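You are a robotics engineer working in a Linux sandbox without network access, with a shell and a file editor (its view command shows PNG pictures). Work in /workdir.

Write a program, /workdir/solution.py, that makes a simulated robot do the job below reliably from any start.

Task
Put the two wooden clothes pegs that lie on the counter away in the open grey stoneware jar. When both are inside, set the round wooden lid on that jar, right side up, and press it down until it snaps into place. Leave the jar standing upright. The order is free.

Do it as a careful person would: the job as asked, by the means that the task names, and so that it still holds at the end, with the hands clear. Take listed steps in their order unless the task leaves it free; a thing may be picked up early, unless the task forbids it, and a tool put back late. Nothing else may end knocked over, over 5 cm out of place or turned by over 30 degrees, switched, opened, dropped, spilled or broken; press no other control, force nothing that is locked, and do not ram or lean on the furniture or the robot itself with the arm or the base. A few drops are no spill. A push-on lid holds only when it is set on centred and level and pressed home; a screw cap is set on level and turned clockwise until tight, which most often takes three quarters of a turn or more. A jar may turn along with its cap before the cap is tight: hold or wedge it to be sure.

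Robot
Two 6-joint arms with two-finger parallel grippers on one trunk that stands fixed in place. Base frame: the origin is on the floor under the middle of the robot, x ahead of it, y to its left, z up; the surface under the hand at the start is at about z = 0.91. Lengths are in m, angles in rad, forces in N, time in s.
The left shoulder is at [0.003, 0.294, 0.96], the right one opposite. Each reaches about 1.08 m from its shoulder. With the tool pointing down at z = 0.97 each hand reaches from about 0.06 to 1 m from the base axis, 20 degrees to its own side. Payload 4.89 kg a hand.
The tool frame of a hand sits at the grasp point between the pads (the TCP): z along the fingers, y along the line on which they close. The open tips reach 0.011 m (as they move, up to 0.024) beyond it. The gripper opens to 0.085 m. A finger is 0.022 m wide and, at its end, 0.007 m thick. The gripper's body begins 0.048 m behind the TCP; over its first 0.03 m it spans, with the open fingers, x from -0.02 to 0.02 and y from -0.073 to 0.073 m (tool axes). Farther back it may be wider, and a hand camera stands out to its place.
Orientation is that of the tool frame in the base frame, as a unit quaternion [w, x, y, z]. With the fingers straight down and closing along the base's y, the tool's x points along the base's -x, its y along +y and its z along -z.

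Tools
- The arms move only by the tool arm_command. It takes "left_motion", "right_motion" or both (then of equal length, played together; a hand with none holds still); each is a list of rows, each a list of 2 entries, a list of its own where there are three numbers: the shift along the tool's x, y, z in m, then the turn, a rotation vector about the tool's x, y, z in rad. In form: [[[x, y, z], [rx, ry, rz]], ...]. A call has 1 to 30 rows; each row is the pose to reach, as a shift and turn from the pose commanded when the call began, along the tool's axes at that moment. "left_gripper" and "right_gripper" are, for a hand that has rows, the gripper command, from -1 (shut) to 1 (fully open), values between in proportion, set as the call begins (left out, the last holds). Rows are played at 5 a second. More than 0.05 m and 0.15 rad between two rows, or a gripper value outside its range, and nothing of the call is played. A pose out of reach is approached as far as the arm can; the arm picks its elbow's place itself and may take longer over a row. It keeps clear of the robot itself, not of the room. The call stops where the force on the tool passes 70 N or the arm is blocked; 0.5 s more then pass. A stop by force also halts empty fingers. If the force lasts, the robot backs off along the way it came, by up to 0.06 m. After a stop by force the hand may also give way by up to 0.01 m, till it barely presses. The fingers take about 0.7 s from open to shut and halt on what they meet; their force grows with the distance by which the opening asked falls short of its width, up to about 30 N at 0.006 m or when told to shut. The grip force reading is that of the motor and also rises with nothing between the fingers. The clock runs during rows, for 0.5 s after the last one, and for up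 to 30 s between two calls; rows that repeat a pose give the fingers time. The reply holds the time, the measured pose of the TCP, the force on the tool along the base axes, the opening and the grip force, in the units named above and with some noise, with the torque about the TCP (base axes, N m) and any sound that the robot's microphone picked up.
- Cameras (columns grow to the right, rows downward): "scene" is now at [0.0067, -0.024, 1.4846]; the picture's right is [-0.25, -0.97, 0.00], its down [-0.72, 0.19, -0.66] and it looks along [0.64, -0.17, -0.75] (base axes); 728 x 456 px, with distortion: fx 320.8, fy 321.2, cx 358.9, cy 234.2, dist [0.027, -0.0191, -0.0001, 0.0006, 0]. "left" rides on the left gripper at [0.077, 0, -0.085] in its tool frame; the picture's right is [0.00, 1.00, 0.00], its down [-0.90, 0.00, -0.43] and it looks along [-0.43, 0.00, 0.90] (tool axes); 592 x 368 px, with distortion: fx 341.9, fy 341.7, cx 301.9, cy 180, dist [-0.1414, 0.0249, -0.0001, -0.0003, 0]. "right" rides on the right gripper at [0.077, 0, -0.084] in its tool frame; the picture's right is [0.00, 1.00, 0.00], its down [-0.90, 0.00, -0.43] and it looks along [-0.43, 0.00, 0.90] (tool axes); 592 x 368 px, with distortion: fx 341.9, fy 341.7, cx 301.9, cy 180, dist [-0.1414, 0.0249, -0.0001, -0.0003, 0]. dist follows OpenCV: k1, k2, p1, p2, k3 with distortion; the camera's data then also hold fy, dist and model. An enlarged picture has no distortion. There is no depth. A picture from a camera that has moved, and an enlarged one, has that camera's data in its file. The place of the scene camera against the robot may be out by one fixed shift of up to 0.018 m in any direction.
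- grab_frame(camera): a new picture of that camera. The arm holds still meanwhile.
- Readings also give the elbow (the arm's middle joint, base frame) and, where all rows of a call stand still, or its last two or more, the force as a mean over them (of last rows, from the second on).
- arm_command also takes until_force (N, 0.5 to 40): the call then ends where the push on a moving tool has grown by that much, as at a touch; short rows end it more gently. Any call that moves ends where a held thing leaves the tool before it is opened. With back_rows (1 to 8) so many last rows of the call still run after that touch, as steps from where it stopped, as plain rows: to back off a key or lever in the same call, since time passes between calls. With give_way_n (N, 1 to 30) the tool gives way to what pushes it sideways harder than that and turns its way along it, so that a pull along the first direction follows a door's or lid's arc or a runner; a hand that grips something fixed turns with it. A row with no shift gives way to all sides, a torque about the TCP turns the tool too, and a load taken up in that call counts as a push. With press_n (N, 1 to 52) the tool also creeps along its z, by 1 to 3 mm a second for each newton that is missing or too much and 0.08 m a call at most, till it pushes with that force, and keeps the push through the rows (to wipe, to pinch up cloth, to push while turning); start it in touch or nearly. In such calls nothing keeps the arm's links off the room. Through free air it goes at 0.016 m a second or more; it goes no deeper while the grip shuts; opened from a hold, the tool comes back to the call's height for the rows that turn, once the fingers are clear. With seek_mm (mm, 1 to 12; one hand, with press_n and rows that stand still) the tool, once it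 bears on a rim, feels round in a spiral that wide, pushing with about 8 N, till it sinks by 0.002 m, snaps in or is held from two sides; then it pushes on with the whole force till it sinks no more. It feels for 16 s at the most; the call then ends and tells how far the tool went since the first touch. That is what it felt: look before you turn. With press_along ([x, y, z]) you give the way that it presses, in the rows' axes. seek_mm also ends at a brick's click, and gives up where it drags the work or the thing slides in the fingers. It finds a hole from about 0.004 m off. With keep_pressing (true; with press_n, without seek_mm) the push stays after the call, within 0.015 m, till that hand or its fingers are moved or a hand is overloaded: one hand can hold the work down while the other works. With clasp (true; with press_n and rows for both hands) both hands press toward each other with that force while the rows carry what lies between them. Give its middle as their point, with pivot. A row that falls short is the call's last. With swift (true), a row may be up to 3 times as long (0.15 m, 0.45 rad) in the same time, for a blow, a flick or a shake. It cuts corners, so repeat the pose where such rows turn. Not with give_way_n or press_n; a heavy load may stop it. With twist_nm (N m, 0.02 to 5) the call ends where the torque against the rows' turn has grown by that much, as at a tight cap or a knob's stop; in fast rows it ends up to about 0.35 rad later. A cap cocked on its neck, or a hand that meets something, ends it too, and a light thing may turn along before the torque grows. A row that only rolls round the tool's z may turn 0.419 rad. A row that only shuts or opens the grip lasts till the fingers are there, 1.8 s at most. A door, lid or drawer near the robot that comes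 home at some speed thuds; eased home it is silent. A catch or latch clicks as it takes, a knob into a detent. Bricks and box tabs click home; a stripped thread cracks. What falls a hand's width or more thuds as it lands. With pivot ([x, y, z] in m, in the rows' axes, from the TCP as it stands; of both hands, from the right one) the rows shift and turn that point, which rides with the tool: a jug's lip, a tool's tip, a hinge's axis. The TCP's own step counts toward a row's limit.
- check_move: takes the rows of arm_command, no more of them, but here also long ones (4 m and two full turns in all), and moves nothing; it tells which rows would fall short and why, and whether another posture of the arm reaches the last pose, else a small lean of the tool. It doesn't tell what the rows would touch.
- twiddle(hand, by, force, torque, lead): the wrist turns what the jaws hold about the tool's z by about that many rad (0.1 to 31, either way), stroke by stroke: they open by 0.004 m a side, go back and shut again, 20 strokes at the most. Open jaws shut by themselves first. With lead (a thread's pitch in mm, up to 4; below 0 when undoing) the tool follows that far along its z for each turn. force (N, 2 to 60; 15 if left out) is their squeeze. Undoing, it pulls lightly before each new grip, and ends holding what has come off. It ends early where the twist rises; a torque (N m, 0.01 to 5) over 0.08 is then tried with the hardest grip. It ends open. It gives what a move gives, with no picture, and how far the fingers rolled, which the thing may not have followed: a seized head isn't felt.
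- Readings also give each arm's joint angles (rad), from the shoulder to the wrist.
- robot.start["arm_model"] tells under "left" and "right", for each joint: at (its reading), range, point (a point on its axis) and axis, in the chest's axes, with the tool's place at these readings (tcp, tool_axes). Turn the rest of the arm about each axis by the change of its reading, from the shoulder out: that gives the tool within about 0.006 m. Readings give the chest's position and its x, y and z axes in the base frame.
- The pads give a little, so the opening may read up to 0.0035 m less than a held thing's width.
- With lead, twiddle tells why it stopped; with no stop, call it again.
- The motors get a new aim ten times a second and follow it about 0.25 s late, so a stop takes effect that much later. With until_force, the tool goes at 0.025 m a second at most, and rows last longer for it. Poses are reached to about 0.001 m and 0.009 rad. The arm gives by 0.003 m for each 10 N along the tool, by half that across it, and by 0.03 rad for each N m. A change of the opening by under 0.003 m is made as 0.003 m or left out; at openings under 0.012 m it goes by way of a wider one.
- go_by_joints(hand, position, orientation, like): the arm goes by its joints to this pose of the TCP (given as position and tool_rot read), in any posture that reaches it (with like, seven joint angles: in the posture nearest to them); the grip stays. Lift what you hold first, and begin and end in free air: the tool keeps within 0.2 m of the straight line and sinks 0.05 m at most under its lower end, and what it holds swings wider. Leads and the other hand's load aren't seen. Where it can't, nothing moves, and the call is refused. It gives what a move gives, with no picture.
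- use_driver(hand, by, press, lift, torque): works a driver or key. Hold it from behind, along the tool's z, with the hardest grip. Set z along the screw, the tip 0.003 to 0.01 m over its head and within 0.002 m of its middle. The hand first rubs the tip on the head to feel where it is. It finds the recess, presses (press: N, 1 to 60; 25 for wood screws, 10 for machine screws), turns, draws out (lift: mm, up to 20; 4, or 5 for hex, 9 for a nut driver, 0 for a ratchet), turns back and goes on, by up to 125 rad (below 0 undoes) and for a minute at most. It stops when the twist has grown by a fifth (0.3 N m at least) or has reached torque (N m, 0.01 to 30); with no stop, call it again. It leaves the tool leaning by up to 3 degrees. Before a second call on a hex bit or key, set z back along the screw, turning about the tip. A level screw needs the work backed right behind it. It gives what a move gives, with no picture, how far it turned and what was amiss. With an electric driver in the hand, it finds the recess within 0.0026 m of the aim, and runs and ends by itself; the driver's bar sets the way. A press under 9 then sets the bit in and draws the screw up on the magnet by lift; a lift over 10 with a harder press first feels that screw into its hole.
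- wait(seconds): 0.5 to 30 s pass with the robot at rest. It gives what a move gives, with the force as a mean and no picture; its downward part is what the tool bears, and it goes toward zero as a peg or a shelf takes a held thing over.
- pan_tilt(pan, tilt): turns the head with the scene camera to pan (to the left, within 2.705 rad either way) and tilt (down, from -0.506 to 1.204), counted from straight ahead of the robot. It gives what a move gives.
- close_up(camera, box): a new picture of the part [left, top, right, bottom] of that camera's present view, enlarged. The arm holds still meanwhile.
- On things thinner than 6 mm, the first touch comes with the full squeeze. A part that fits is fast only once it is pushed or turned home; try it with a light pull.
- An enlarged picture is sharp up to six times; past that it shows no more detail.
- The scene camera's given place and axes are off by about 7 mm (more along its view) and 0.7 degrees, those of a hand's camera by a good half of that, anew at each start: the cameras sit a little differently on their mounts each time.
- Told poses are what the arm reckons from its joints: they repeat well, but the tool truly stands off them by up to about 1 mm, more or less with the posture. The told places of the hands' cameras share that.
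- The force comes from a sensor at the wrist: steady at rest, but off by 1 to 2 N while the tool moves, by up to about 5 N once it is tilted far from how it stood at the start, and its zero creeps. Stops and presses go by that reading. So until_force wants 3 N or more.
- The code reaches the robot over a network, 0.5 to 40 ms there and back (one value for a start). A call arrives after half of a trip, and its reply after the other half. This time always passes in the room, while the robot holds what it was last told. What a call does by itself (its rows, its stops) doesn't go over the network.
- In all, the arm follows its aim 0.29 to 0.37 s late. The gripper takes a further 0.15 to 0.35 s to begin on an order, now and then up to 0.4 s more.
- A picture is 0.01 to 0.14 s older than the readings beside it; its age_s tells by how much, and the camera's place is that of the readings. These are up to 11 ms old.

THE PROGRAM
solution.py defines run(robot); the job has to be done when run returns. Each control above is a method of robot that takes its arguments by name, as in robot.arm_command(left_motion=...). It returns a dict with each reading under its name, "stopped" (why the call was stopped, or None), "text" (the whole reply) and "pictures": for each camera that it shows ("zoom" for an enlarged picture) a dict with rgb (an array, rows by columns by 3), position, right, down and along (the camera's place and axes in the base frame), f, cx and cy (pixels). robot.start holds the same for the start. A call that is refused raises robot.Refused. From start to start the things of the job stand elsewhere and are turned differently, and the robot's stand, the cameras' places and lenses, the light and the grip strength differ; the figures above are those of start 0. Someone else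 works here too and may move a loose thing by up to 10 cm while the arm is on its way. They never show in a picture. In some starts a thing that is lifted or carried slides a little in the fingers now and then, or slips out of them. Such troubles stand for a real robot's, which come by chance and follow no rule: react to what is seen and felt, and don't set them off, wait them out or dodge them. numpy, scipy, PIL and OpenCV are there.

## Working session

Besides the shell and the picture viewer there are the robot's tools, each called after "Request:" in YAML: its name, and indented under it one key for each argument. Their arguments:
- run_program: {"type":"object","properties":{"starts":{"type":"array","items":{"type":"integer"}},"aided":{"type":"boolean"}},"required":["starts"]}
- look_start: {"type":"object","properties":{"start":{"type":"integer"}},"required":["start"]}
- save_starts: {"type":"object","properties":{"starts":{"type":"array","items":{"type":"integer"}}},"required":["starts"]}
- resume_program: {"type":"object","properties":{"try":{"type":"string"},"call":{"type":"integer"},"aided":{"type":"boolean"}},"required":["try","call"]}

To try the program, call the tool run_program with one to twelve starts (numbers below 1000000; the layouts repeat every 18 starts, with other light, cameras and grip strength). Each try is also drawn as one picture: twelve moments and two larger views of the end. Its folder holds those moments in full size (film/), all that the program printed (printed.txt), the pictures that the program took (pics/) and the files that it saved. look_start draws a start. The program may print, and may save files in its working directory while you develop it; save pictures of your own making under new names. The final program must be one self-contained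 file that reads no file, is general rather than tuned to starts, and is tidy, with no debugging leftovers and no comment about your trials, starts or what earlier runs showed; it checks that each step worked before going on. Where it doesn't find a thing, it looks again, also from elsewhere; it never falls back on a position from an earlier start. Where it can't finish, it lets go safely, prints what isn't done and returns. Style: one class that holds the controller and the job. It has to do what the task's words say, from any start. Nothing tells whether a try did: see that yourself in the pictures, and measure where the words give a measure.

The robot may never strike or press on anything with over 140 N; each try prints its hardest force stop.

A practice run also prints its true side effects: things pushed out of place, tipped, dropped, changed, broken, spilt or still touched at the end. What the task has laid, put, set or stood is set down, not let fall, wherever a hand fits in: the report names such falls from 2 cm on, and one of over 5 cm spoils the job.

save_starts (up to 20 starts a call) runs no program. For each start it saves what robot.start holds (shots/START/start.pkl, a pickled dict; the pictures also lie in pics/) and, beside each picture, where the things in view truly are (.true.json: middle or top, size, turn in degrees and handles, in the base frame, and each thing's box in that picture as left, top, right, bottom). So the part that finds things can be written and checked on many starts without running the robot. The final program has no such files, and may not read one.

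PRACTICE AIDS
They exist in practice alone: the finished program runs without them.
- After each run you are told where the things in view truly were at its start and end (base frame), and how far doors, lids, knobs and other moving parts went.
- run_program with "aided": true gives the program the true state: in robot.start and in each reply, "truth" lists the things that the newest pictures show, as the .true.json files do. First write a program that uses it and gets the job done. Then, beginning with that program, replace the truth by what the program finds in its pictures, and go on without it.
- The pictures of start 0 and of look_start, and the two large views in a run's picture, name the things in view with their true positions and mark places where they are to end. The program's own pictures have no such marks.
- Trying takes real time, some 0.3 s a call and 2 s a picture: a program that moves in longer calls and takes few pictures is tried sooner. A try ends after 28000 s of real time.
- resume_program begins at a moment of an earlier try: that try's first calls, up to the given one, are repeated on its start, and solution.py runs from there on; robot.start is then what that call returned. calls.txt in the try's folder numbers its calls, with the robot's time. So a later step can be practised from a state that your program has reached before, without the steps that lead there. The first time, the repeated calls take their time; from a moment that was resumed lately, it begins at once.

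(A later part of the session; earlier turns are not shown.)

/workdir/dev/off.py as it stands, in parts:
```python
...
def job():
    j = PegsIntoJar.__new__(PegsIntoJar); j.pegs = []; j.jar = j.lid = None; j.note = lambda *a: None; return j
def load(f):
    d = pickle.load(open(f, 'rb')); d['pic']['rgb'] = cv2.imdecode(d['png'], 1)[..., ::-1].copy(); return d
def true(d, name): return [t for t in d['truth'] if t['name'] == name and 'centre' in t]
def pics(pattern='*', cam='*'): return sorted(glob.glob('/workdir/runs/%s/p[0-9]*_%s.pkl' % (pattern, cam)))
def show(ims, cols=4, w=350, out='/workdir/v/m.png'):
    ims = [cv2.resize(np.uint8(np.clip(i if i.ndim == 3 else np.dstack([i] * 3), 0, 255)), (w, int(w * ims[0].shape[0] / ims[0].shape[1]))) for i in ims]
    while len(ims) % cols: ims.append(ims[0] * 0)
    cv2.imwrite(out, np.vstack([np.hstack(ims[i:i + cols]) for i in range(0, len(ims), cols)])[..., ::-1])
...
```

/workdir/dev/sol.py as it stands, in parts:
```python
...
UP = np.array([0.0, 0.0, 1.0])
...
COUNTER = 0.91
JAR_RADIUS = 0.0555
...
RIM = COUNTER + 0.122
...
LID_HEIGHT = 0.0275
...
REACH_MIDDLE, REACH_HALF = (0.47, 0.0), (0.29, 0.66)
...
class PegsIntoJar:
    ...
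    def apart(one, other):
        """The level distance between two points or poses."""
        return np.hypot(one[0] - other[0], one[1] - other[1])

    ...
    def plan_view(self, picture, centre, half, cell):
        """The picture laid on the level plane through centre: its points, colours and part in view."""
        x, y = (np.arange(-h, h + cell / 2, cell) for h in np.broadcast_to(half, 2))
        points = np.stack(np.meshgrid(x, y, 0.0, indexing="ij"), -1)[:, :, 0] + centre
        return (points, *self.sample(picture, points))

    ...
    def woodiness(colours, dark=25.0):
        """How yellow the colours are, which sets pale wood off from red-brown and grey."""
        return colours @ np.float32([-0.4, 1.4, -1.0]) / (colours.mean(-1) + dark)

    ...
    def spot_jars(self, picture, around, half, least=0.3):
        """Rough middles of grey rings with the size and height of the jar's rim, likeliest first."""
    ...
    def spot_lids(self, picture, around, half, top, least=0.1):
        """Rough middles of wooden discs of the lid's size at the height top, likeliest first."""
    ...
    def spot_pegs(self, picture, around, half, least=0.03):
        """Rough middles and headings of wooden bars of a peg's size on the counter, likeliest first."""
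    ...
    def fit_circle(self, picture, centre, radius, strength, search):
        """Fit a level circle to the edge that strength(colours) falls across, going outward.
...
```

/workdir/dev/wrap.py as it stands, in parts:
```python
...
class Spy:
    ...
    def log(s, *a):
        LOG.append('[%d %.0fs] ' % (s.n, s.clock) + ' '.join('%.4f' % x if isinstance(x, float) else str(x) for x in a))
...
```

Request:
run_program:
  starts: [2004,2014,2015,2016,2017,2018,2019,2020,2021,2022,2023,2024]
  aided: true

```text
start 2004: the program ran to its end; ended at 249 s after 198 calls; force stops 0; side effects: none; picture: runs/029_start2004/film.png
truly, at the start (base frame, m): clothes peg middle [0.36, -0.109, 0.915], turned -60.0 degrees; clothes peg middle [0.257, -0.216, 0.915], turned -114.0 degrees; stoneware jar middle [0.558, -0.018, 0.971], turned 31.0 degrees; clothes peg leg middle [0.369, -0.109, 0.915], turned to -0.0 degrees (shut 0.0, open 16.0); clothes peg leg middle [0.262, -0.223, 0.915], turned to -0.0 degrees (shut 0.0, open 16.0); lid middle [0.46, 0.15, 0.924], turned -90.0 degrees
truly, at the end (base frame, m): stoneware jar middle [0.558, -0.022, 0.971], turned 31.0 degrees; lid middle [0.558, -0.022, 1.036], turned -90.0 degrees; radish seed dish middle [0.68, -0.34, 0.933], turned -90.0 degrees; kitchen scale tare button middle [0.568, -0.571, 0.929], slid to -0.0 (shut 0.0, open 0.002)
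truly, parts that move: clothes peg leg turns from 0 (shut) to 16 (open) degrees: -0 at the start, -0 to -0 on the way, -0 at the end; clothes peg leg turns from 0 (shut) to 16 (open) degrees: -0 at the start, -0 to -0 on the way, -0 at the end; clothes peg leg turns from 0 (shut) to 16 (open) degrees: -0 at the start, -0 to -0 on the way, -0 at the end; seed cupboard drawer slides from 0 (shut) to 475 (open) mm: 0 at the start, 0 to 0 on the way, 0 at the end; clothes peg leg turns from 0 (shut) to 16 (open) degrees: -0 at the start, -0 to -0 on the way, -0 at the end; clothes peg leg turns from 0 (shut) to 16 (open) degrees: -0 at the start, -0 to -0 on the way, -0 at the end; clothes peg leg turns from 0 (shut) to 16 (open) degrees: -0 at the start, -0 to -0 on the way, -0 at the end; clothes peg leg turns from 0 (shut) to 16 (open) degrees: -0 at the start, -0 to -0 on the way, -0 at the end
Done: both pegs are in the jar and its lid has snapped into place.

start 2014: the program ran to its end; ended at 283 s after 213 calls; force stops 0; side effects: none; picture: runs/029_start2014/film.png
truly, at the start (base frame, m): clothes peg middle [0.418, 0.034, 0.915], turned -175.0 degrees; clothes peg middle [0.246, -0.188, 0.915], turned 97.0 degrees; stoneware jar middle [0.551, 0.029, 0.971], turned 11.0 degrees; clothes peg leg middle [0.414, 0.026, 0.915], turned to -0.0 degrees (shut 0.0, open 16.0); clothes peg leg middle [0.238, -0.184, 0.915], turned to -0.0 degrees (shut 0.0, open 16.0); lid middle [0.46, 0.25, 0.924], turned -90.0 degrees
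truly, at the end (base frame, m): stoneware jar middle [0.553, 0.024, 0.971], turned 9.0 degrees; kitchen scale tare button middle [0.568, -0.471, 0.929], slid to -0.0 (shut 0.0, open 0.002); lid middle [0.553, 0.024, 1.036], turned -89.0 degrees; kitchen scale middle [0.65, -0.41, 0.919], turned -86.0 degrees; radish seed dish middle [0.68, -0.24, 0.933], turned -90.0 degrees; rag middle [0.668, 0.332, 0.915], its own corners [[0.525, 0.409, 0.911], [0.624, 0.195, 0.911], [0.775, 0.239, 0.924], [0.586, 0.381, 0.914]], 61% lying open
truly, parts that move: clothes peg leg turns from 0 (shut) to 16 (open) degrees: -0 at the start, -0 to -0 on the way, -0 at the end; clothes peg leg turns from 0 (shut) to 16 (open) degrees: -0 at the start, -0 to -0 on the way, -0 at the end; kitchen scale tare button slides from 0 (shut) to 2 (open) mm: -0 at the start, -0 to -0 on the way, -0 at the end; clothes peg leg turns from 0 (shut) to 16 (open) degrees: -0 at the start, -0 to -0 on the way, -0 at the end; seed cupboard drawer slides from 0 (shut) to 475 (open) mm: 0 at the start, 0 to 0 on the way, 0 at the end; clothes peg leg turns from 0 (shut) to 16 (open) degrees: -0 at the start, -0 to -0 on the way, -0 at the end; clothes peg leg turns from 0 (shut) to 16 (open) degrees: -0 at the start, -0 to -0 on the way, -0 at the end; clothes peg leg turns from 0 (shut) to 16 (open) degrees: -0 at the start, -0 to -0 on the way, -0 at the end
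Done: both pegs are in the jar and its lid has snapped into place.

start 2015: the program ran to its end; ended at 267 s after 207 calls; force stops 0; side effects: none; picture: runs/029_start2015/film.png
truly, at the start (base frame, m): clothes peg middle [0.403, -0.177, 0.915], turned 44.0 degrees; clothes peg middle [0.318, -0.057, 0.915], turned -177.0 degrees; stoneware jar middle [0.58, 0.034, 0.971], turned 161.0 degrees; lid middle [0.46, 0.2, 0.924], turned -90.0 degrees; clothes peg leg middle [0.401, -0.168, 0.915], turned to -0.0 degrees (shut 0.0, open 16.0); clothes peg leg middle [0.314, -0.065, 0.915], turned to -0.0 degrees (shut 0.0, open 16.0); rag middle [0.668, 0.282, 0.915], its own corners [[0.525, 0.359, 0.911], [0.624, 0.145, 0.911], [0.775, 0.189, 0.924], [0.586, 0.331, 0.914]], 61% lying open; radish seed pouch middle [0.77, 0.164, 0.973]
truly, at the end (base frame, m): stoneware jar middle [0.58, 0.032, 0.971], turned 161.0 degrees; lid middle [0.58, 0.032, 1.036], turned -89.0 degrees; kitchen scale tare button middle [0.568, -0.521, 0.929], slid to -0.0 (shut 0.0, open 0.002); radish seed dish middle [0.68, -0.29, 0.933], turned -90.0 degrees; kitchen scale middle [0.65, -0.46, 0.919], turned -86.0 degrees; rag middle [0.668, 0.282, 0.915], its own corners [[0.525, 0.359, 0.911], [0.624, 0.145, 0.911], [0.775, 0.189, 0.924], [0.586, 0.331, 0.914]], 61% lying open
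truly, parts that move: clothes peg leg turns from 0 (shut) to 16 (open) degrees: -0 at the start, -0 to -0 on the way, -0 at the end; clothes peg leg turns from 0 (shut) to 16 (open) degrees: -0 at the start, -0 to -0 on the way, -0 at the end; clothes peg leg turns from 0 (shut) to 16 (open) degrees: -0 at the start, -0 to -0 on the way, -0 at the end; kitchen scale tare button slides from 0 (shut) to 2 (open) mm: -0 at the start, -0 to -0 on the way, -0 at the end; seed cupboard drawer slides from 0 (shut) to 475 (open) mm: 0 at the start, 0 to 0 on the way, 0 at the end; clothes peg leg turns from 0 (shut) to 16 (open) degrees: -0 at the start, -0 to -0 on the way, -0 at the end; clothes peg leg turns from 0 (shut) to 16 (open) degrees: -0 at the start, -0 to -0 on the way, -0 at the end; clothes peg leg turns from 0 (shut) to 16 (open) degrees: -0 at the start, -0 to -0 on the way, -0 at the end
Done: both pegs are in the jar and its lid has snapped into place.

start 2016: the program ran to its end; ended at 352 s after 255 calls; force stops 0; side effects: none; picture: runs/029_start2016/film.png
truly, at the start (base frame, m): clothes peg middle [0.465, 0.02, 0.915], turned -70.0 degrees; clothes peg middle [0.424, -0.381, 0.915], turned 47.0 degrees; stoneware jar middle [0.618, -0.01, 0.971], turned 55.0 degrees; lid middle [0.51, 0.2, 0.924], turned -90.0 degrees; clothes peg leg middle [0.473, 0.018, 0.915], turned to -0.0 degrees (shut 0.0, open 16.0); clothes peg leg middle [0.421, -0.372, 0.915], turned to -0.0 degrees (shut 0.0, open 16.0); rag middle [0.718, 0.282, 0.915], its own corners [[0.575, 0.359, 0.911], [0.674, 0.145, 0.911], [0.825, 0.189, 0.924], [0.636, 0.331, 0.914]], 61% lying open; radish seed pouch middle [0.82, 0.164, 0.973]
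truly, at the end (base frame, m): stoneware jar middle [0.618, -0.015, 0.971], turned 56.0 degrees; lid middle [0.618, -0.015, 1.036], turned -89.0 degrees; kitchen scale tare button middle [0.618, -0.521, 0.929], slid to -0.0 (shut 0.0, open 0.002)
truly, parts that move: clothes peg leg turns from 0 (shut) to 16 (open) degrees: -0 at the start, -0 to -0 on the way, -0 at the end; clothes peg leg turns from 0 (shut) to 16 (open) degrees: -0 at the start, -0 to -0 on the way, -0 at the end; clothes peg leg turns from 0 (shut) to 16 (open) degrees: -0 at the start, -0 to -0 on the way, -0 at the end; kitchen scale tare button slides from 0 (shut) to 2 (open) mm: -0 at the start, -0 to -0 on the way, -0 at the end; clothes peg leg turns from 0 (shut) to 16 (open) degrees: -0 at the start, -0 to -0 on the way, -0 at the end; seed cupboard drawer slides from 0 (shut) to 475 (open) mm: 0 at the start, 0 to 0 on the way, 0 at the end; clothes peg leg turns from 0 (shut) to 16 (open) degrees: -0 at the start, -0 to -0 on the way, -0 at the end; clothes peg leg turns from 0 (shut) to 16 (open) degrees: -0 at the start, -0 to -0 on the way, -0 at the end
Done: both pegs are in the jar and its lid has snapped into place.

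start 2017: the program ran to its end; ended at 269 s after 201 calls; force stops 0; side effects: none; picture: runs/029_start2017/film.png
truly, at the start (base frame, m): clothes peg middle [0.501, 0.055, 0.915], turned 9.0 degrees; clothes peg middle [0.45, -0.24, 0.915], turned 31.0 degrees; stoneware jar middle [0.63, 0.074, 0.971], turned -102.0 degrees; clothes peg leg middle [0.45, -0.231, 0.915], turned to -0.0 degrees (shut 0.0, open 16.0); clothes peg leg middle [0.504, 0.063, 0.915], turned to -0.0 degrees (shut 0.0, open 16.0); lid middle [0.51, 0.25, 0.924], turned -90.0 degrees
truly, at the end (base frame, m): stoneware jar middle [0.631, 0.069, 0.971], turned -104.0 degrees; lid middle [0.631, 0.069, 1.036], turned -90.0 degrees; kitchen scale tare button middle [0.618, -0.471, 0.929], slid to -0.0 (shut 0.0, open 0.002)
truly, parts that move: clothes peg leg turns from 0 (shut) to 16 (open) degrees: -0 at the start, -0 to -0 on the way, -0 at the end; clothes peg leg turns from 0 (shut) to 16 (open) degrees: -0 at the start, -0 to -0 on the way, -0 at the end; clothes peg leg turns from 0 (shut) to 16 (open) degrees: -0 at the start, -0 to -0 on the way, -0 at the end; kitchen scale tare button slides from 0 (shut) to 2 (open) mm: -0 at the start, -0 to -0 on the way, -0 at the end; seed cupboard drawer slides from 0 (shut) to 475 (open) mm: 0 at the start, 0 to 0 on the way, 0 at the end; clothes peg leg turns from 0 (shut) to 16 (open) degrees: -0 at the start, -0 to -0 on the way, -0 at the end; clothes peg leg turns from 0 (shut) to 16 (open) degrees: -0 at the start, -0 to -0 on the way, -0 at the end; clothes peg leg turns from 0 (shut) to 16 (open) degrees: -0 at the start, -0 to -0 on the way, -0 at the end
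Done: both pegs are in the jar and its lid has snapped into place.

start 2018: the program ran to its end; ended at 105 s after 110 calls; force stops 0; side effects: none; picture: runs/029_start2018/film.png
truly, at the start (base frame, m): clothes peg middle [0.338, -0.27, 0.915], turned -112.0 degrees; clothes peg middle [0.302, -0.118, 0.915], turned -61.0 degrees; stoneware jar middle [0.594, 0.02, 0.971], turned 91.0 degrees; clothes peg leg middle [0.343, -0.277, 0.915], turned to -0.0 degrees (shut 0.0, open 16.0); radish seed dish middle [0.68, -0.34, 0.933], turned -90.0 degrees; clothes peg leg middle [0.311, -0.118, 0.915], turned to -0.0 degrees (shut 0.0, open 16.0); mesh lid middle [0.7, -0.1, 0.919], turned -90.0 degrees; lid middle [0.46, 0.15, 0.924], turned -90.0 degrees; measuring cup middle [0.83, -0.235, 0.936], turned 10.0 degrees; kitchen scale middle [0.65, -0.51, 0.919], turned -86.0 degrees; kitchen scale tare button middle [0.568, -0.571, 0.929], slid to -0.0 (shut 0.0, open 0.002)
truly, at the end (base frame, m): clothes peg middle [0.338, -0.27, 0.915], turned -112.0 degrees; clothes peg middle [0.302, -0.118, 0.915], turned -61.0 degrees; stoneware jar middle [0.594, 0.02, 0.971], turned 91.0 degrees; clothes peg leg middle [0.343, -0.277, 0.915], turned to -0.0 degrees (shut 0.0, open 16.0); lid middle [0.46, 0.15, 0.924], turned -90.0 degrees; clothes peg leg middle [0.311, -0.118, 0.915], turned to -0.0 degrees (shut 0.0, open 16.0); radish seed dish middle [0.68, -0.34, 0.933], turned -90.0 degrees
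truly, parts that move: clothes peg leg turns from 0 (shut) to 16 (open) degrees: -0 at the start, -0 to -0 on the way, -0 at the end; clothes peg leg turns from 0 (shut) to 16 (open) degrees: -0 at the start, -0 to -0 on the way, -0 at the end; kitchen scale tare button slides from 0 (shut) to 2 (open) mm: -0 at the start, -0 to -0 on the way, -0 at the end; dial turns from 0 (shut) to 355 (open) degrees: 0 at the start, 0 to 0 on the way, 0 at the end; soap dispenser pump slides from 0 (shut) to 13 (open) mm: -0 at the start, -0 to -0 on the way, -0 at the end; clothes peg leg turns from 0 (shut) to 16 (open) degrees: -0 at the start, -0 to -0 on the way, -0 at the end; seed cupboard drawer slides from 0 (shut) to 475 (open) mm: 0 at the start, 0 to 0 on the way, 0 at the end; windmill rotor turns from -1e+06 (shut) to 1e+06 (open) degrees: -0 at the start, -0 to -0 on the way, -0 at the end
Not done: the open jar isn't to be seen standing on the counter. 0 of 2 pegs are in the jar; its lid isn't pressed home.

start 2019: the program ran to its end; ended at 255 s after 200 calls; force stops 0; side effects: none; picture: runs/029_start2019/film.png
truly, at the start (base frame, m): clothes peg middle [0.298, -0.362, 0.915], turned -46.0 degrees; clothes peg middle [0.289, -0.225, 0.915], turned 56.0 degrees; stoneware jar middle [0.558, -0.006, 0.971], turned 100.0 degrees; lid middle [0.46, 0.15, 0.924], turned -90.0 degrees; clothes peg leg middle [0.307, -0.36, 0.915], turned to -0.0 degrees (shut 0.0, open 16.0); clothes peg leg middle [0.285, -0.217, 0.915], turned to -0.0 degrees (shut 0.0, open 16.0); radish seed dish middle [0.68, -0.34, 0.933], turned -90.0 degrees; kitchen scale tare button middle [0.568, -0.571, 0.929], slid to -0.0 (shut 0.0, open 0.002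); kitchen scale middle [0.65, -0.51, 0.919], turned -86.0 degrees
truly, at the end (base frame, m): stoneware jar middle [0.558, -0.011, 0.971], turned 98.0 degrees; lid middle [0.558, -0.011, 1.036], turned -90.0 degrees; radish seed dish middle [0.68, -0.34, 0.933], turned -90.0 degrees; kitchen scale tare button middle [0.568, -0.571, 0.929], slid to -0.0 (shut 0.0, open 0.002)
truly, parts that move: clothes peg leg turns from 0 (shut) to 16 (open) degrees: -0 at the start, -0 to -0 on the way, -0 at the end; clothes peg leg turns from 0 (shut) to 16 (open) degrees: -0 at the start, -0 to -0 on the way, -0 at the end; kitchen scale tare button slides from 0 (shut) to 2 (open) mm: -0 at the start, -0 to -0 on the way, -0 at the end; clothes peg leg turns from 0 (shut) to 16 (open) degrees: -0 at the start, -0 to -0 on the way, -0 at the end; seed cupboard drawer slides from 0 (shut) to 475 (open) mm: 0 at the start, 0 to 0 on the way, 0 at the end; clothes peg leg turns from 0 (shut) to 16 (open) degrees: -0 at the start, -0 to -0 on the way, -0 at the end; clothes peg leg turns from 0 (shut) to 16 (open) degrees: -0 at the start, -0 to -0 on the way, -0 at the end; clothes peg leg turns from 0 (shut) to 16 (open) degrees: -0 at the start, -0 to -0 on the way, -0 at the end
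Done: both pegs are in the jar and its lid has snapped into place.

start 2020: the program ran to its end; ended at 240 s after 179 calls; force stops 0; side effects: none; picture: runs/029_start2020/film.png
truly, at the start (base frame, m): clothes peg middle [0.456, -0.43, 0.915], turned -102.0 degrees; clothes peg middle [0.308, -0.231, 0.915], turned -74.0 degrees; stoneware jar middle [0.621, -0.069, 0.971], turned 151.0 degrees; lid middle [0.51, 0.15, 0.924], turned -90.0 degrees; clothes peg leg middle [0.317, -0.233, 0.915], turned to -0.0 degrees (shut 0.0, open 16.0)
truly, at the end (base frame, m): stoneware jar middle [0.622, -0.074, 0.971], turned 150.0 degrees; lid middle [0.622, -0.074, 1.036], turned -90.0 degrees
truly, parts that move: clothes peg leg turns from 0 (shut) to 16 (open) degrees: -0 at the start, -0 to -0 on the way, -0 at the end; clothes peg leg turns from 0 (shut) to 16 (open) degrees: -0 at the start, -0 to -0 on the way, -0 at the end; clothes peg leg turns from 0 (shut) to 16 (open) degrees: -0 at the start, -0 to -0 on the way, -0 at the end; seed cupboard drawer slides from 0 (shut) to 475 (open) mm: 0 at the start, 0 to 0 on the way, 0 at the end; kitchen scale tare button slides from 0 (shut) to 2 (open) mm: -0 at the start, -0 to -0 on the way, -0 at the end; clothes peg leg turns from 0 (shut) to 16 (open) degrees: -0 at the start, -0 to -0 on the way, -0 at the end; clothes peg leg turns from 0 (shut) to 16 (open) degrees: -0 at the start, -0 to -0 on the way, -0 at the end; clothes peg leg turns from 0 (shut) to 16 (open) degrees: -0 at the start, -0 to -0 on the way, -0 at the end
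Done: both pegs are in the jar and its lid has snapped into place.

start 2021: the program ran to its end; ended at 286 s after 223 calls; force stops 0; side effects: none; picture: runs/029_start2021/film.png
truly, at the start (base frame, m): clothes peg middle [0.482, -0.072, 0.915], turned 76.0 degrees; clothes peg middle [0.355, -0.074, 0.915], turned 117.0 degrees; stoneware jar middle [0.588, 0.049, 0.971], turned 90.0 degrees; lid middle [0.46, 0.2, 0.924], turned -90.0 degrees; clothes peg leg middle [0.347, -0.074, 0.915], turned to -0.0 degrees (shut 0.0, open 16.0); rag middle [0.668, 0.282, 0.915], its own corners [[0.525, 0.359, 0.911], [0.624, 0.145, 0.911], [0.775, 0.189, 0.924], [0.586, 0.331, 0.914]], 61% lying open; clothes peg leg middle [0.475, -0.066, 0.915], turned to -0.0 degrees (shut 0.0, open 16.0); radish seed pouch middle [0.77, 0.164, 0.973]
truly, at the end (base frame, m): stoneware jar middle [0.588, 0.046, 0.971], turned 89.0 degrees; lid middle [0.588, 0.046, 1.037], turned -89.0 degrees; kitchen scale tare button middle [0.568, -0.521, 0.929], slid to -0.0 (shut 0.0, open 0.002); radish seed dish middle [0.68, -0.29, 0.933], turned -90.0 degrees; kitchen scale middle [0.65, -0.46, 0.919], turned -86.0 degrees; rag middle [0.668, 0.282, 0.915], its own corners [[0.525, 0.359, 0.911], [0.624, 0.145, 0.911], [0.775, 0.189, 0.924], [0.586, 0.331, 0.914]], 61% lying open
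truly, parts that move: clothes peg leg turns from 0 (shut) to 16 (open) degrees: -0 at the start, -0 to -0 on the way, -0 at the end; clothes peg leg turns from 0 (shut) to 16 (open) degrees: -0 at the start, -0 to -0 on the way, -0 at the end; kitchen scale tare button slides from 0 (shut) to 2 (open) mm: -0 at the start, -0 to -0 on the way, -0 at the end; seed cupboard drawer slides from 0 (shut) to 475 (open) mm: 0 at the start, 0 to 0 on the way, 0 at the end; right crockery cupboard door turns from 0 (shut) to 108 (open) degrees: 0 at the start, 0 to 0 on the way, 0 at the end; clothes peg leg turns from 0 (shut) to 16 (open) degrees: -0 at the start, -0 to -0 on the way, -0 at the end; clothes peg leg turns from 0 (shut) to 16 (open) degrees: -0 at the start, -0 to -0 on the way, -0 at the end; clothes peg leg turns from 0 (shut) to 16 (open) degrees: -0 at the start, -0 to -0 on the way, -0 at the end
Done: both pegs are in the jar and its lid has snapped into place.

start 2022: the program ran to its end; ended at 299 s after 231 calls; force stops 0; side effects: none; picture: runs/029_start2022/film.png
truly, at the start (base frame, m): clothes peg middle [0.36, -0.109, 0.915], turned -60.0 degrees; clothes peg middle [0.257, -0.215, 0.915], turned -114.0 degrees; stoneware jar middle [0.558, -0.018, 0.971], turned 32.0 degrees; lid middle [0.46, 0.15, 0.924], turned -90.0 degrees; radish seed dish middle [0.68, -0.34, 0.933], turned -90.0 degrees; rag middle [0.668, 0.232, 0.915], its own corners [[0.525, 0.309, 0.911], [0.624, 0.095, 0.911], [0.775, 0.139, 0.924], [0.586, 0.281, 0.914]], 61% lying open; clothes peg leg middle [0.369, -0.109, 0.915], turned to -0.0 degrees (shut 0.0, open 16.0); clothes peg leg middle [0.262, -0.223, 0.915], turned to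 -0.0 degrees (shut 0.0, open 16.0); radish seed pouch middle [0.77, 0.114, 0.973]; kitchen scale middle [0.65, -0.51, 0.919], turned -86.0 degrees; kitchen scale tare button middle [0.568, -0.571, 0.929], slid to -0.0 (shut 0.0, open 0.002)
truly, at the end (base frame, m): stoneware jar middle [0.558, -0.025, 0.971], turned 30.0 degrees; lid middle [0.558, -0.025, 1.036], turned -91.0 degrees; radish seed dish middle [0.68, -0.34, 0.933], turned -90.0 degrees; kitchen scale tare button middle [0.568, -0.571, 0.929], slid to -0.0 (shut 0.0, open 0.002)
truly, parts that move: clothes peg leg turns from 0 (shut) to 16 (open) degrees: -0 at the start, -0 to -0 on the way, -0 at the end; clothes peg leg turns from 0 (shut) to 16 (open) degrees: -0 at the start, -0 to -0 on the way, -0 at the end; kitchen scale tare button slides from 0 (shut) to 2 (open) mm: -0 at the start, -0 to -0 on the way, -0 at the end; clothes peg leg turns from 0 (shut) to 16 (open) degrees: -0 at the start, -0 to -0 on the way, -0 at the end; seed cupboard drawer slides from 0 (shut) to 475 (open) mm: 0 at the start, 0 to 0 on the way, 0 at the end; clothes peg leg turns from 0 (shut) to 16 (open) degrees: -0 at the start, -0 to -0 on the way, -0 at the end; clothes peg leg turns from 0 (shut) to 16 (open) degrees: -0 at the start, -0 to -0 on the way, -0 at the end; clothes peg leg turns from 0 (shut) to 16 (open) degrees: -0 at the start, -0 to -0 on the way, -0 at the end
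Done: both pegs are in the jar and its lid has snapped into place.

start 2023: the program ran to its end; ended at 269 s after 203 calls; force stops 0; side effects: none; picture: runs/029_start2023/film.png
truly, at the start (base frame, m): clothes peg middle [0.386, -0.013, 0.915], turned -127.0 degrees; clothes peg middle [0.403, -0.293, 0.915], turned -8.0 degrees; stoneware jar middle [0.571, -0.014, 0.971], turned -122.0 degrees; lid middle [0.46, 0.15, 0.924], turned -90.0 degrees; clothes peg leg middle [0.389, -0.021, 0.915], turned to -0.0 degrees (shut 0.0, open 16.0); clothes peg leg middle [0.409, -0.286, 0.915], turned to -0.0 degrees (shut 0.0, open 16.0)
truly, at the end (base frame, m): stoneware jar middle [0.572, -0.019, 0.971], turned -123.0 degrees; lid middle [0.572, -0.019, 1.036], turned -92.0 degrees; radish seed dish middle [0.68, -0.34, 0.933], turned -90.0 degrees; kitchen scale tare button middle [0.568, -0.571, 0.929], slid to -0.0 (shut 0.0, open 0.002)
truly, parts that move: clothes peg leg turns from 0 (shut) to 16 (open) degrees: -0 at the start, -0 to -0 on the way, -0 at the end; clothes peg leg turns from 0 (shut) to 16 (open) degrees: -0 at the start, -0 to -0 on the way, -0 at the end; clothes peg leg turns from 0 (shut) to 16 (open) degrees: -0 at the start, -0 to -0 on the way, -0 at the end; seed cupboard drawer slides from 0 (shut) to 475 (open) mm: 0 at the start, 0 to 0 on the way, 0 at the end; clothes peg leg turns from 0 (shut) to 16 (open) degrees: -0 at the start, -0 to -0 on the way, -0 at the end; right crockery cupboard door turns from 0 (shut) to 108 (open) degrees: 0 at the start, 0 to 0 on the way, 0 at the end; kitchen scale tare button slides from 0 (shut) to 2 (open) mm: -0 at the start, -0 to -0 on the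 way, -0 at the end; clothes peg leg turns from 0 (shut) to 16 (open) degrees: -0 at the start, -0 to -0 on the way, -0 at the end
Done: both pegs are in the jar and its lid has snapped into place.

start 2024: the program ran to its end; ended at 304 s after 205 calls; force stops 0; side effects: none; picture: runs/029_start2024/film.png
truly, at the start (base frame, m): clothes peg middle [0.398, 0.08, 0.915], turned -74.0 degrees; clothes peg middle [0.378, -0.031, 0.915], turned -176.0 degrees; stoneware jar middle [0.56, -0.03, 0.971], turned -104.0 degrees; lid middle [0.46, 0.2, 0.924], turned -90.0 degrees; radish seed dish middle [0.68, -0.29, 0.933], turned -90.0 degrees; clothes peg leg middle [0.407, 0.078, 0.915], turned to -0.0 degrees (shut 0.0, open 16.0); clothes peg leg middle [0.374, -0.039, 0.915], turned to -0.0 degrees (shut 0.0, open 16.0); kitchen scale middle [0.65, -0.46, 0.919], turned -86.0 degrees; mesh lid middle [0.7, -0.05, 0.919], turned -90.0 degrees; kitchen scale tare button middle [0.568, -0.521, 0.929], slid to -0.0 (shut 0.0, open 0.002); measuring cup middle [0.83, -0.185, 0.936], turned 10.0 degrees; rag middle [0.668, 0.282, 0.915], its own corners [[0.525, 0.359, 0.911], [0.624, 0.145, 0.911], [0.775, 0.189, 0.924], [0.586, 0.331, 0.914]], 61% lying open; radish seed pouch middle [0.77, 0.164, 0.973]
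truly, at the end (base frame, m): stoneware jar middle [0.563, -0.034, 0.971], turned -107.0 degrees; lid middle [0.563, -0.034, 1.036], turned -88.0 degrees; kitchen scale tare button middle [0.568, -0.521, 0.929], slid to -0.0 (shut 0.0, open 0.002); radish seed dish middle [0.68, -0.29, 0.933], turned -90.0 degrees; kitchen scale middle [0.65, -0.46, 0.919], turned -86.0 degrees; rag middle [0.668, 0.282, 0.915], its own corners [[0.525, 0.359, 0.911], [0.624, 0.145, 0.911], [0.775, 0.189, 0.924], [0.586, 0.331, 0.914]], 61% lying open
truly, parts that move: clothes peg leg turns from 0 (shut) to 16 (open) degrees: -0 at the start, -0 to -0 on the way, -0 at the end; clothes peg leg turns from 0 (shut) to 16 (open) degrees: -0 at the start, -0 to -0 on the way, -0 at the end; kitchen scale tare button slides from 0 (shut) to 2 (open) mm: -0 at the start, -0 to -0 on the way, -0 at the end; clothes peg leg turns from 0 (shut) to 16 (open) degrees: -0 at the start, -0 to -0 on the way, -0 at the end; seed cupboard drawer slides from 0 (shut) to 475 (open) mm: 0 at the start, 0 to 0 on the way, 0 at the end; right crockery cupboard door turns from 0 (shut) to 108 (open) degrees: 0 at the start, 0 to 0 on the way, 0 at the end; clothes peg leg turns from 0 (shut) to 16 (open) degrees: -0 at the start, -0 to -0 on the way, -0 at the end; clothes peg leg turns from 0 (shut) to 16 (open) degrees: -0 at the start, -0 to -0 on the way, -0 at the end
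Done: both pegs are in the jar and its lid has snapped into place.
```

```bash
cd /workdir; python3 dev/odd.py 029; cut -c1-170 runs/029_start2018/log.txt; python3 - <<'E'
import sys; sys.path.insert(0,'/workdir/dev')
from off import *
F=pics('029_start2018'); print([f.split('/')[-1] for f in F])
show([cv2.resize(load(f)['pic']['rgb'],(592,368)) for f in F[:6]],3,500)
E
```

```text
2004 SLIP@44 no:hang_peg_into_jar@44 wF0.96 lay_peg_handy@77 wT1.59 sank 2.1 touch 1.0 pressed -0.3
2014 wT0.95 no:take_peg@86 wT1.74 sank 4.5 touch 1.6 pressed 1.2
2015 lay_peg_handy@46 wT0.91 wT1.83 sank 0.0 touch 1.7 pressed 0.4
2016 no:take_peg@37 lay_peg_handy@38 left@74 lay_peg_handy@79 wT1.09 SLIP@137 no:carry_peg_low@137 no:bring_peg_to_jar@137 wT2.05 sank 1.7 touch 1.3 pressed 0.7
2017 wT0.96 lay_peg_handy@76 wT2.03 sank 1.6 touch 1.3 pressed 0.5
2018 
2019 wT1.01 no:take_peg@75 wT2.02 sank 1.8 touch 2.3 pressed 0.9
2020 wT0.94 wT2.11 sank 2.3 touch 1.9 pressed 1.3
2021 wT0.95 lay_peg_handy@80 no:take_peg@98 wT2.01 sank 3.1 touch 1.8 pressed 1.6
2022 lay_peg_handy@48 SLIP@69 no:carry_peg_low@69 no:bring_peg_to_jar@69 wT0.98 wT1.99 sank 3.4 touch 1.4 pressed 0.9
2023 no:take_peg@39 wT1.00 left@112 wT1.74 sank 2.9 touch 1.9 pressed 0.3
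2024 wT1.03 no:take_peg@77 wT2.03 sank 2.2 touch 1.1 pressed 0.6
[10 9s] see_jar -> None
[14 14s] see_jar -> None
[22 22s] see_jar -> None
[26 26s] see_jar -> None
[34 34s] see_jar -> None
[38 36s] see_jar -> None
[48 45s] see_jar -> None
[52 48s] see_jar -> None
[60 54s] see_jar -> None
[64 56s] see_jar -> None
[72 64s] see_jar -> None
[76 68s] see_jar -> None
[88 81s] see_jar -> None
[92 85s] see_jar -> None
[104 97s] see_jar -> None
[108 101s] see_jar -> None
[110 105s] cpu 3.0698
['p006_scene.pkl', 'p010_right.pkl', 'p014_right.pkl', 'p018_scene.pkl', 'p022_right.pkl', 'p026_right.pkl', 'p030_scene.pkl', 'p034_right.pkl', 'p038_right.pkl', 'p044_right.pkl', 'p048_right.pkl', 'p052_right.pkl', 'p056_right.pkl', 'p060_right.pkl', 'p064_right.pkl', 'p068_right.pkl', 'p072_right.pkl', 'p076_right.pkl', 'p082_left.pkl', 'p088_right.pkl', 'p092_right.pkl', 'p098_left.pkl', 'p104_right.pkl', 'p108_right.pkl']
```

View /workdir/v/m.png

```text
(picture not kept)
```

```bash
cd /workdir && python3 - <<'E'
import sys; sys.path.insert(0,'/workdir/dev')
from off import *
j=job(); ims=[]
for n in ('p006_scene','p018_scene','p014_right','p026_right'):
    d=load('/workdir/runs/029_start2018/%s.pkl'%n); p=d['pic']
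    print(n, j.spot_jars(p,(0.594,0.02),0.12,0.15), j.fit_circle(p,[0.594,0.02,RIM],JAR_RADIUS,lambda c: np.log(c[...,1]+20),0.006))
    pts,col,seen=j.plan_view(p,[0.594,0.02,RIM],0.19,0.002)
    w=j.woodiness(col); print(np.median(w), np.percentile(w[75:115,75:115],[10,50,90]), col[90:100,90:100].mean((0,1)))
    ims+= [col, (w-np.median(w))*400+100]
show(ims,4,300)
E
```

```text
p006_scene [(array([0.554, 0.014, 1.032]), 0.47250023), (array([ 0.556, -0.106,  1.032]), 0.40831244), (array([0.494, 0.096, 1.032]), 0.327979)] (array([0.594, 0.02 , 1.032]), 0.0555, 0.0)
-0.05936218 [-0.0736 -0.0204 -0.0027] [142.0082 142.5712 145.6897]
p018_scene [(array([0.542, 0.008, 1.032]), 0.41281724), (array([ 0.55 , -0.112,  1.032]), 0.37238747), (array([0.652, 0.178, 1.032]), 0.3536903)] (array([0.594, 0.02 , 1.032]), 0.0555, 0.0)
-0.05993712 [-0.0763 -0.0203  0.0042] [165.9213 165.9577 170.9388]
p014_right [(array([0.594, 0.016, 1.032]), 0.6791126), (array([ 0.486, -0.106,  1.032]), 0.2534755), (array([0.686, 0.052, 1.032]), 0.23959005)] (array([0.5936, 0.0167, 1.032 ]), 0.05180079330736029, 0.8222222222222222)
-0.0673384 [-0.0267 -0.0038  0.0151] [59.2931 60.4749 60.5428]
p026_right [(array([0.594, 0.016, 1.032]), 0.62274635), (array([ 0.664, -0.058,  1.032]), 0.27470142), (array([0.684, 0.054, 1.032]), 0.24042463)] (array([0.5932, 0.0171, 1.032 ]), 0.05171122610961983, 0.8055555555555556)
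-0.06493088 [-0.0285 -0.0058  0.0143] [41.5604 42.4242 43.0598]
```

View /workdir/v/m.png

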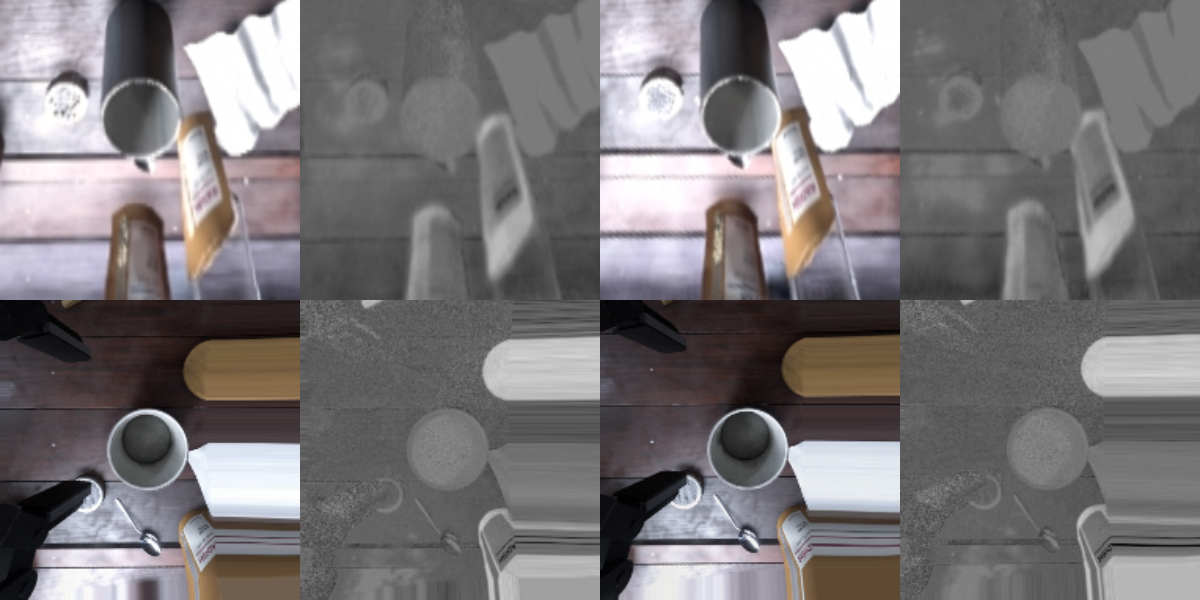

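```bash
cd /workdir
python3 - <<'E'
import sys; sys.path.insert(0,'/workdir/dev')
from off import *
cal={}; res={}
for f in sorted(glob.glob('/workdir/runs/*/log.txt')):
    s=int(re.search(r'start(\d+)',f).group(1)); T=open(f).read()
    for m in re.finditer(r'calibration (\w+) \[([^]]*)\] (\d) (\S+)',T):
        v=np.array(m.group(2).split(),float)
        if len(v)==5: cal[s,m.group(1)]=[*v[2:],float(m.group(4))]
    m=re.search(r'find_peg -> .* lid \[([^]]*)\] TRUE.*\| lid \[([^]]*)\]',T)
    if m: res[s]=np.array(m.group(1).split(),float)[:2]-np.array(m.group(2).split(','),float)[:2]
C=np.array(list(cal.values()))*1000
along=C[:,:3]@[-0.43,0,0.9]; down=C[:,:3]@[-0.9,0,-0.43]
print(len(C),'along',along.std(),along.min(),along.max(),'down',down.std(),abs(down).max(),'side',C[:,1].std(),abs(C[:,1]).max(),'res',np.sort(C[:,3])[-6:])
R=np.array(list(res.values()))*1000; print(len(R),R.mean(0),R.std(0),np.sort(np.linalg.norm(R,axis=1))[-8:])
E
```

```text
98 along 4.384989849428598 -14.158 7.8020000000000005 down 2.5771995303026283 6.739000000000001 side 2.8661679615542535 8.7 res [0.5 0.5 0.5 0.5 0.6 0.7]
50 [-3.  -4.5] [4.2095 4.1097] [ 9.2195  9.8489 10.     10.4403 11.0454 13.3417 19.9249 20.3961]
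```

```bash
cd /workdir && python3 - <<'E'
import sys; sys.path.insert(0,'/workdir/dev')
from off import *
seen={}
for f in pics('029_start2018'):
    for t in pickle.load(open(f,'rb'))['truth']:
        if 'centre' in t and 'size' in t: seen[t['name']]=t
for n,t in sorted(seen.items(), key=lambda a:a[1]['centre'][0]):
    c=t['centre']
    if 0.5<c[0]<1.1 and abs(c[1])<0.85 and c[2]>0.94: print(n,c,t['size'])
# scene ring scores, true vs best false, single and multi scale
j=job(); out=[]
F=[f for f in pics('0[12]*','scene') if re.search(r'p00[5-8]_',f)]
done=set()
for f in F:
    s=re.search(r'start(\d+)',f).group(1)
    d=load(f); T=true(d,'stoneware jar')
    if s in done or not T: continue
    done.add(s); c=T[0]['centre']; row=[int(s)]
    for shifts in ((0,),(0,-0.035,0.035)):
        S=[x for sh in shifts for x in j.spot_jars({**d['pic'],'position':d['pic']['position']+sh*np.array(d['pic']['along'])},REACH_MIDDLE,REACH_HALF,0.2)]
        row+=[max([x[1] for x in S if j.apart(x[0],c)<0.09],default=0),max([x[1] for x in S if j.apart(x[0],c)>0.09],default=0)]
    out.append(row)
out=np.array(out); print(len(out)); print(out[np.argsort(out[:,1]-out[:,2])][:6]); print(out[np.argsort(out[:,3]-out[:,4])][:4])
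E
```

```text
stoneware jar [0.594, 0.02, 0.971] [0.111, 0.111, 0.122]
mason jar [0.9, 0.144, 0.996] [0.098, 0.098, 0.172]
steel basin [0.921, 0.41, 0.954] [0.263, 0.263, 0.089]
water jug [0.97, -0.55, 1.015] [0.175, 0.119, 0.21]
funnel [0.99, -0.37, 0.972] [0.135, 0.115, 0.125]
soap dispenser [1.02, -0.72, 0.978] [0.078, 0.05, 0.137]
model windmill [1.097, 0.15, 1.098] [0.09, 0.059, 0.143]
51
[[2018.        0.4725    0.5165    0.7088    0.5457]
 [2007.        0.5594    0.4704    0.7715    0.5174]
 [   5.        0.634     0.4868    0.8557    0.5118]
 [   4.        0.6454    0.474     0.8004    0.5173]
 [  14.        0.6648    0.4922    0.8235    0.5008]
 [2024.        0.6555    0.476     0.8494    0.5203]]
[[2002.        0.8081    0.4823    0.8084    0.7064]
 [   0.        0.819     0.5013    0.8342    0.7211]
 [2018.        0.4725    0.5165    0.7088    0.5457]
 [  22.        0.7678    0.5603    0.8327    0.6224]]
```

```bash
cd /workdir && cat > /tmp/al.py <<'E'
import sys; sys.path.insert(0,'/workdir/dev')
from off import *
j=job(); out=[]
F=[f for f in pics('0[12]*','scene') if re.search(r'p00[5-8]_',f)]
done=set()
for f in F:
    s=re.search(r'start(\d+)',f).group(1)
    d=load(f); T=true(d,'stoneware jar'); L=true(d,'lid')
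    if s in done or not T or not L: continue
    done.add(s); c=np.array([*T[0]['centre'][:2],RIM]); row=[int(s)]; p=d['pic']
    for lifts in ((0,),np.arange(-0.045,0.046,0.0075)):
        S=[(x[1],sh*UP+c-x[0]) for sh in lifts for x in j.spot_jars({**p,'position':p['position']+sh*UP},c,0.06,0.2)[:1]]
        sc,e=max(S,key=lambda a:a[0]); q={**p,'position':p['position']+e}
        lid=j.spot_lids(q,L[0]['centre'],0.1,COUNTER+LID_HEIGHT)[0][0]
        pg=j.spot_pegs(q,REACH_MIDDLE,REACH_HALF)
        pe=max([min(j.apart(x[0],t['centre']) for x in pg) for t in true(d,'clothes peg')],default=0)
        row+=[1000*e[2],1000*j.apart(lid,L[0]['centre']),1000*pe]
    out.append(row)
out=np.array(out); print(out.mean(0), out.std(0), out.max(0), sep='\n'); print(out[np.argsort(-out[:,2])][:5])
E
python3 /tmp/al.py
```

```text
[934.4902   0.       7.7623   9.827   27.7941  18.9155  23.8699]
[987.0566   0.       3.2421   3.855   14.1131   9.1506  11.9686]
[2024.        0.       18.9737   22.3607   45.       40.8044   42.72  ]
[[2007.        0.       18.9737   14.5602   45.       16.1555   21.587 ]
 [2002.        0.       18.2483   20.       22.5      40.8044   38.4708]
 [2018.        0.       15.2971   22.3607   45.       15.2971   18.9737]
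 [   5.        0.       12.3693    7.2801   37.5      15.2971   18.7883]
 [2022.        0.       12.       11.0454   30.       36.4966   35.805 ]]
```

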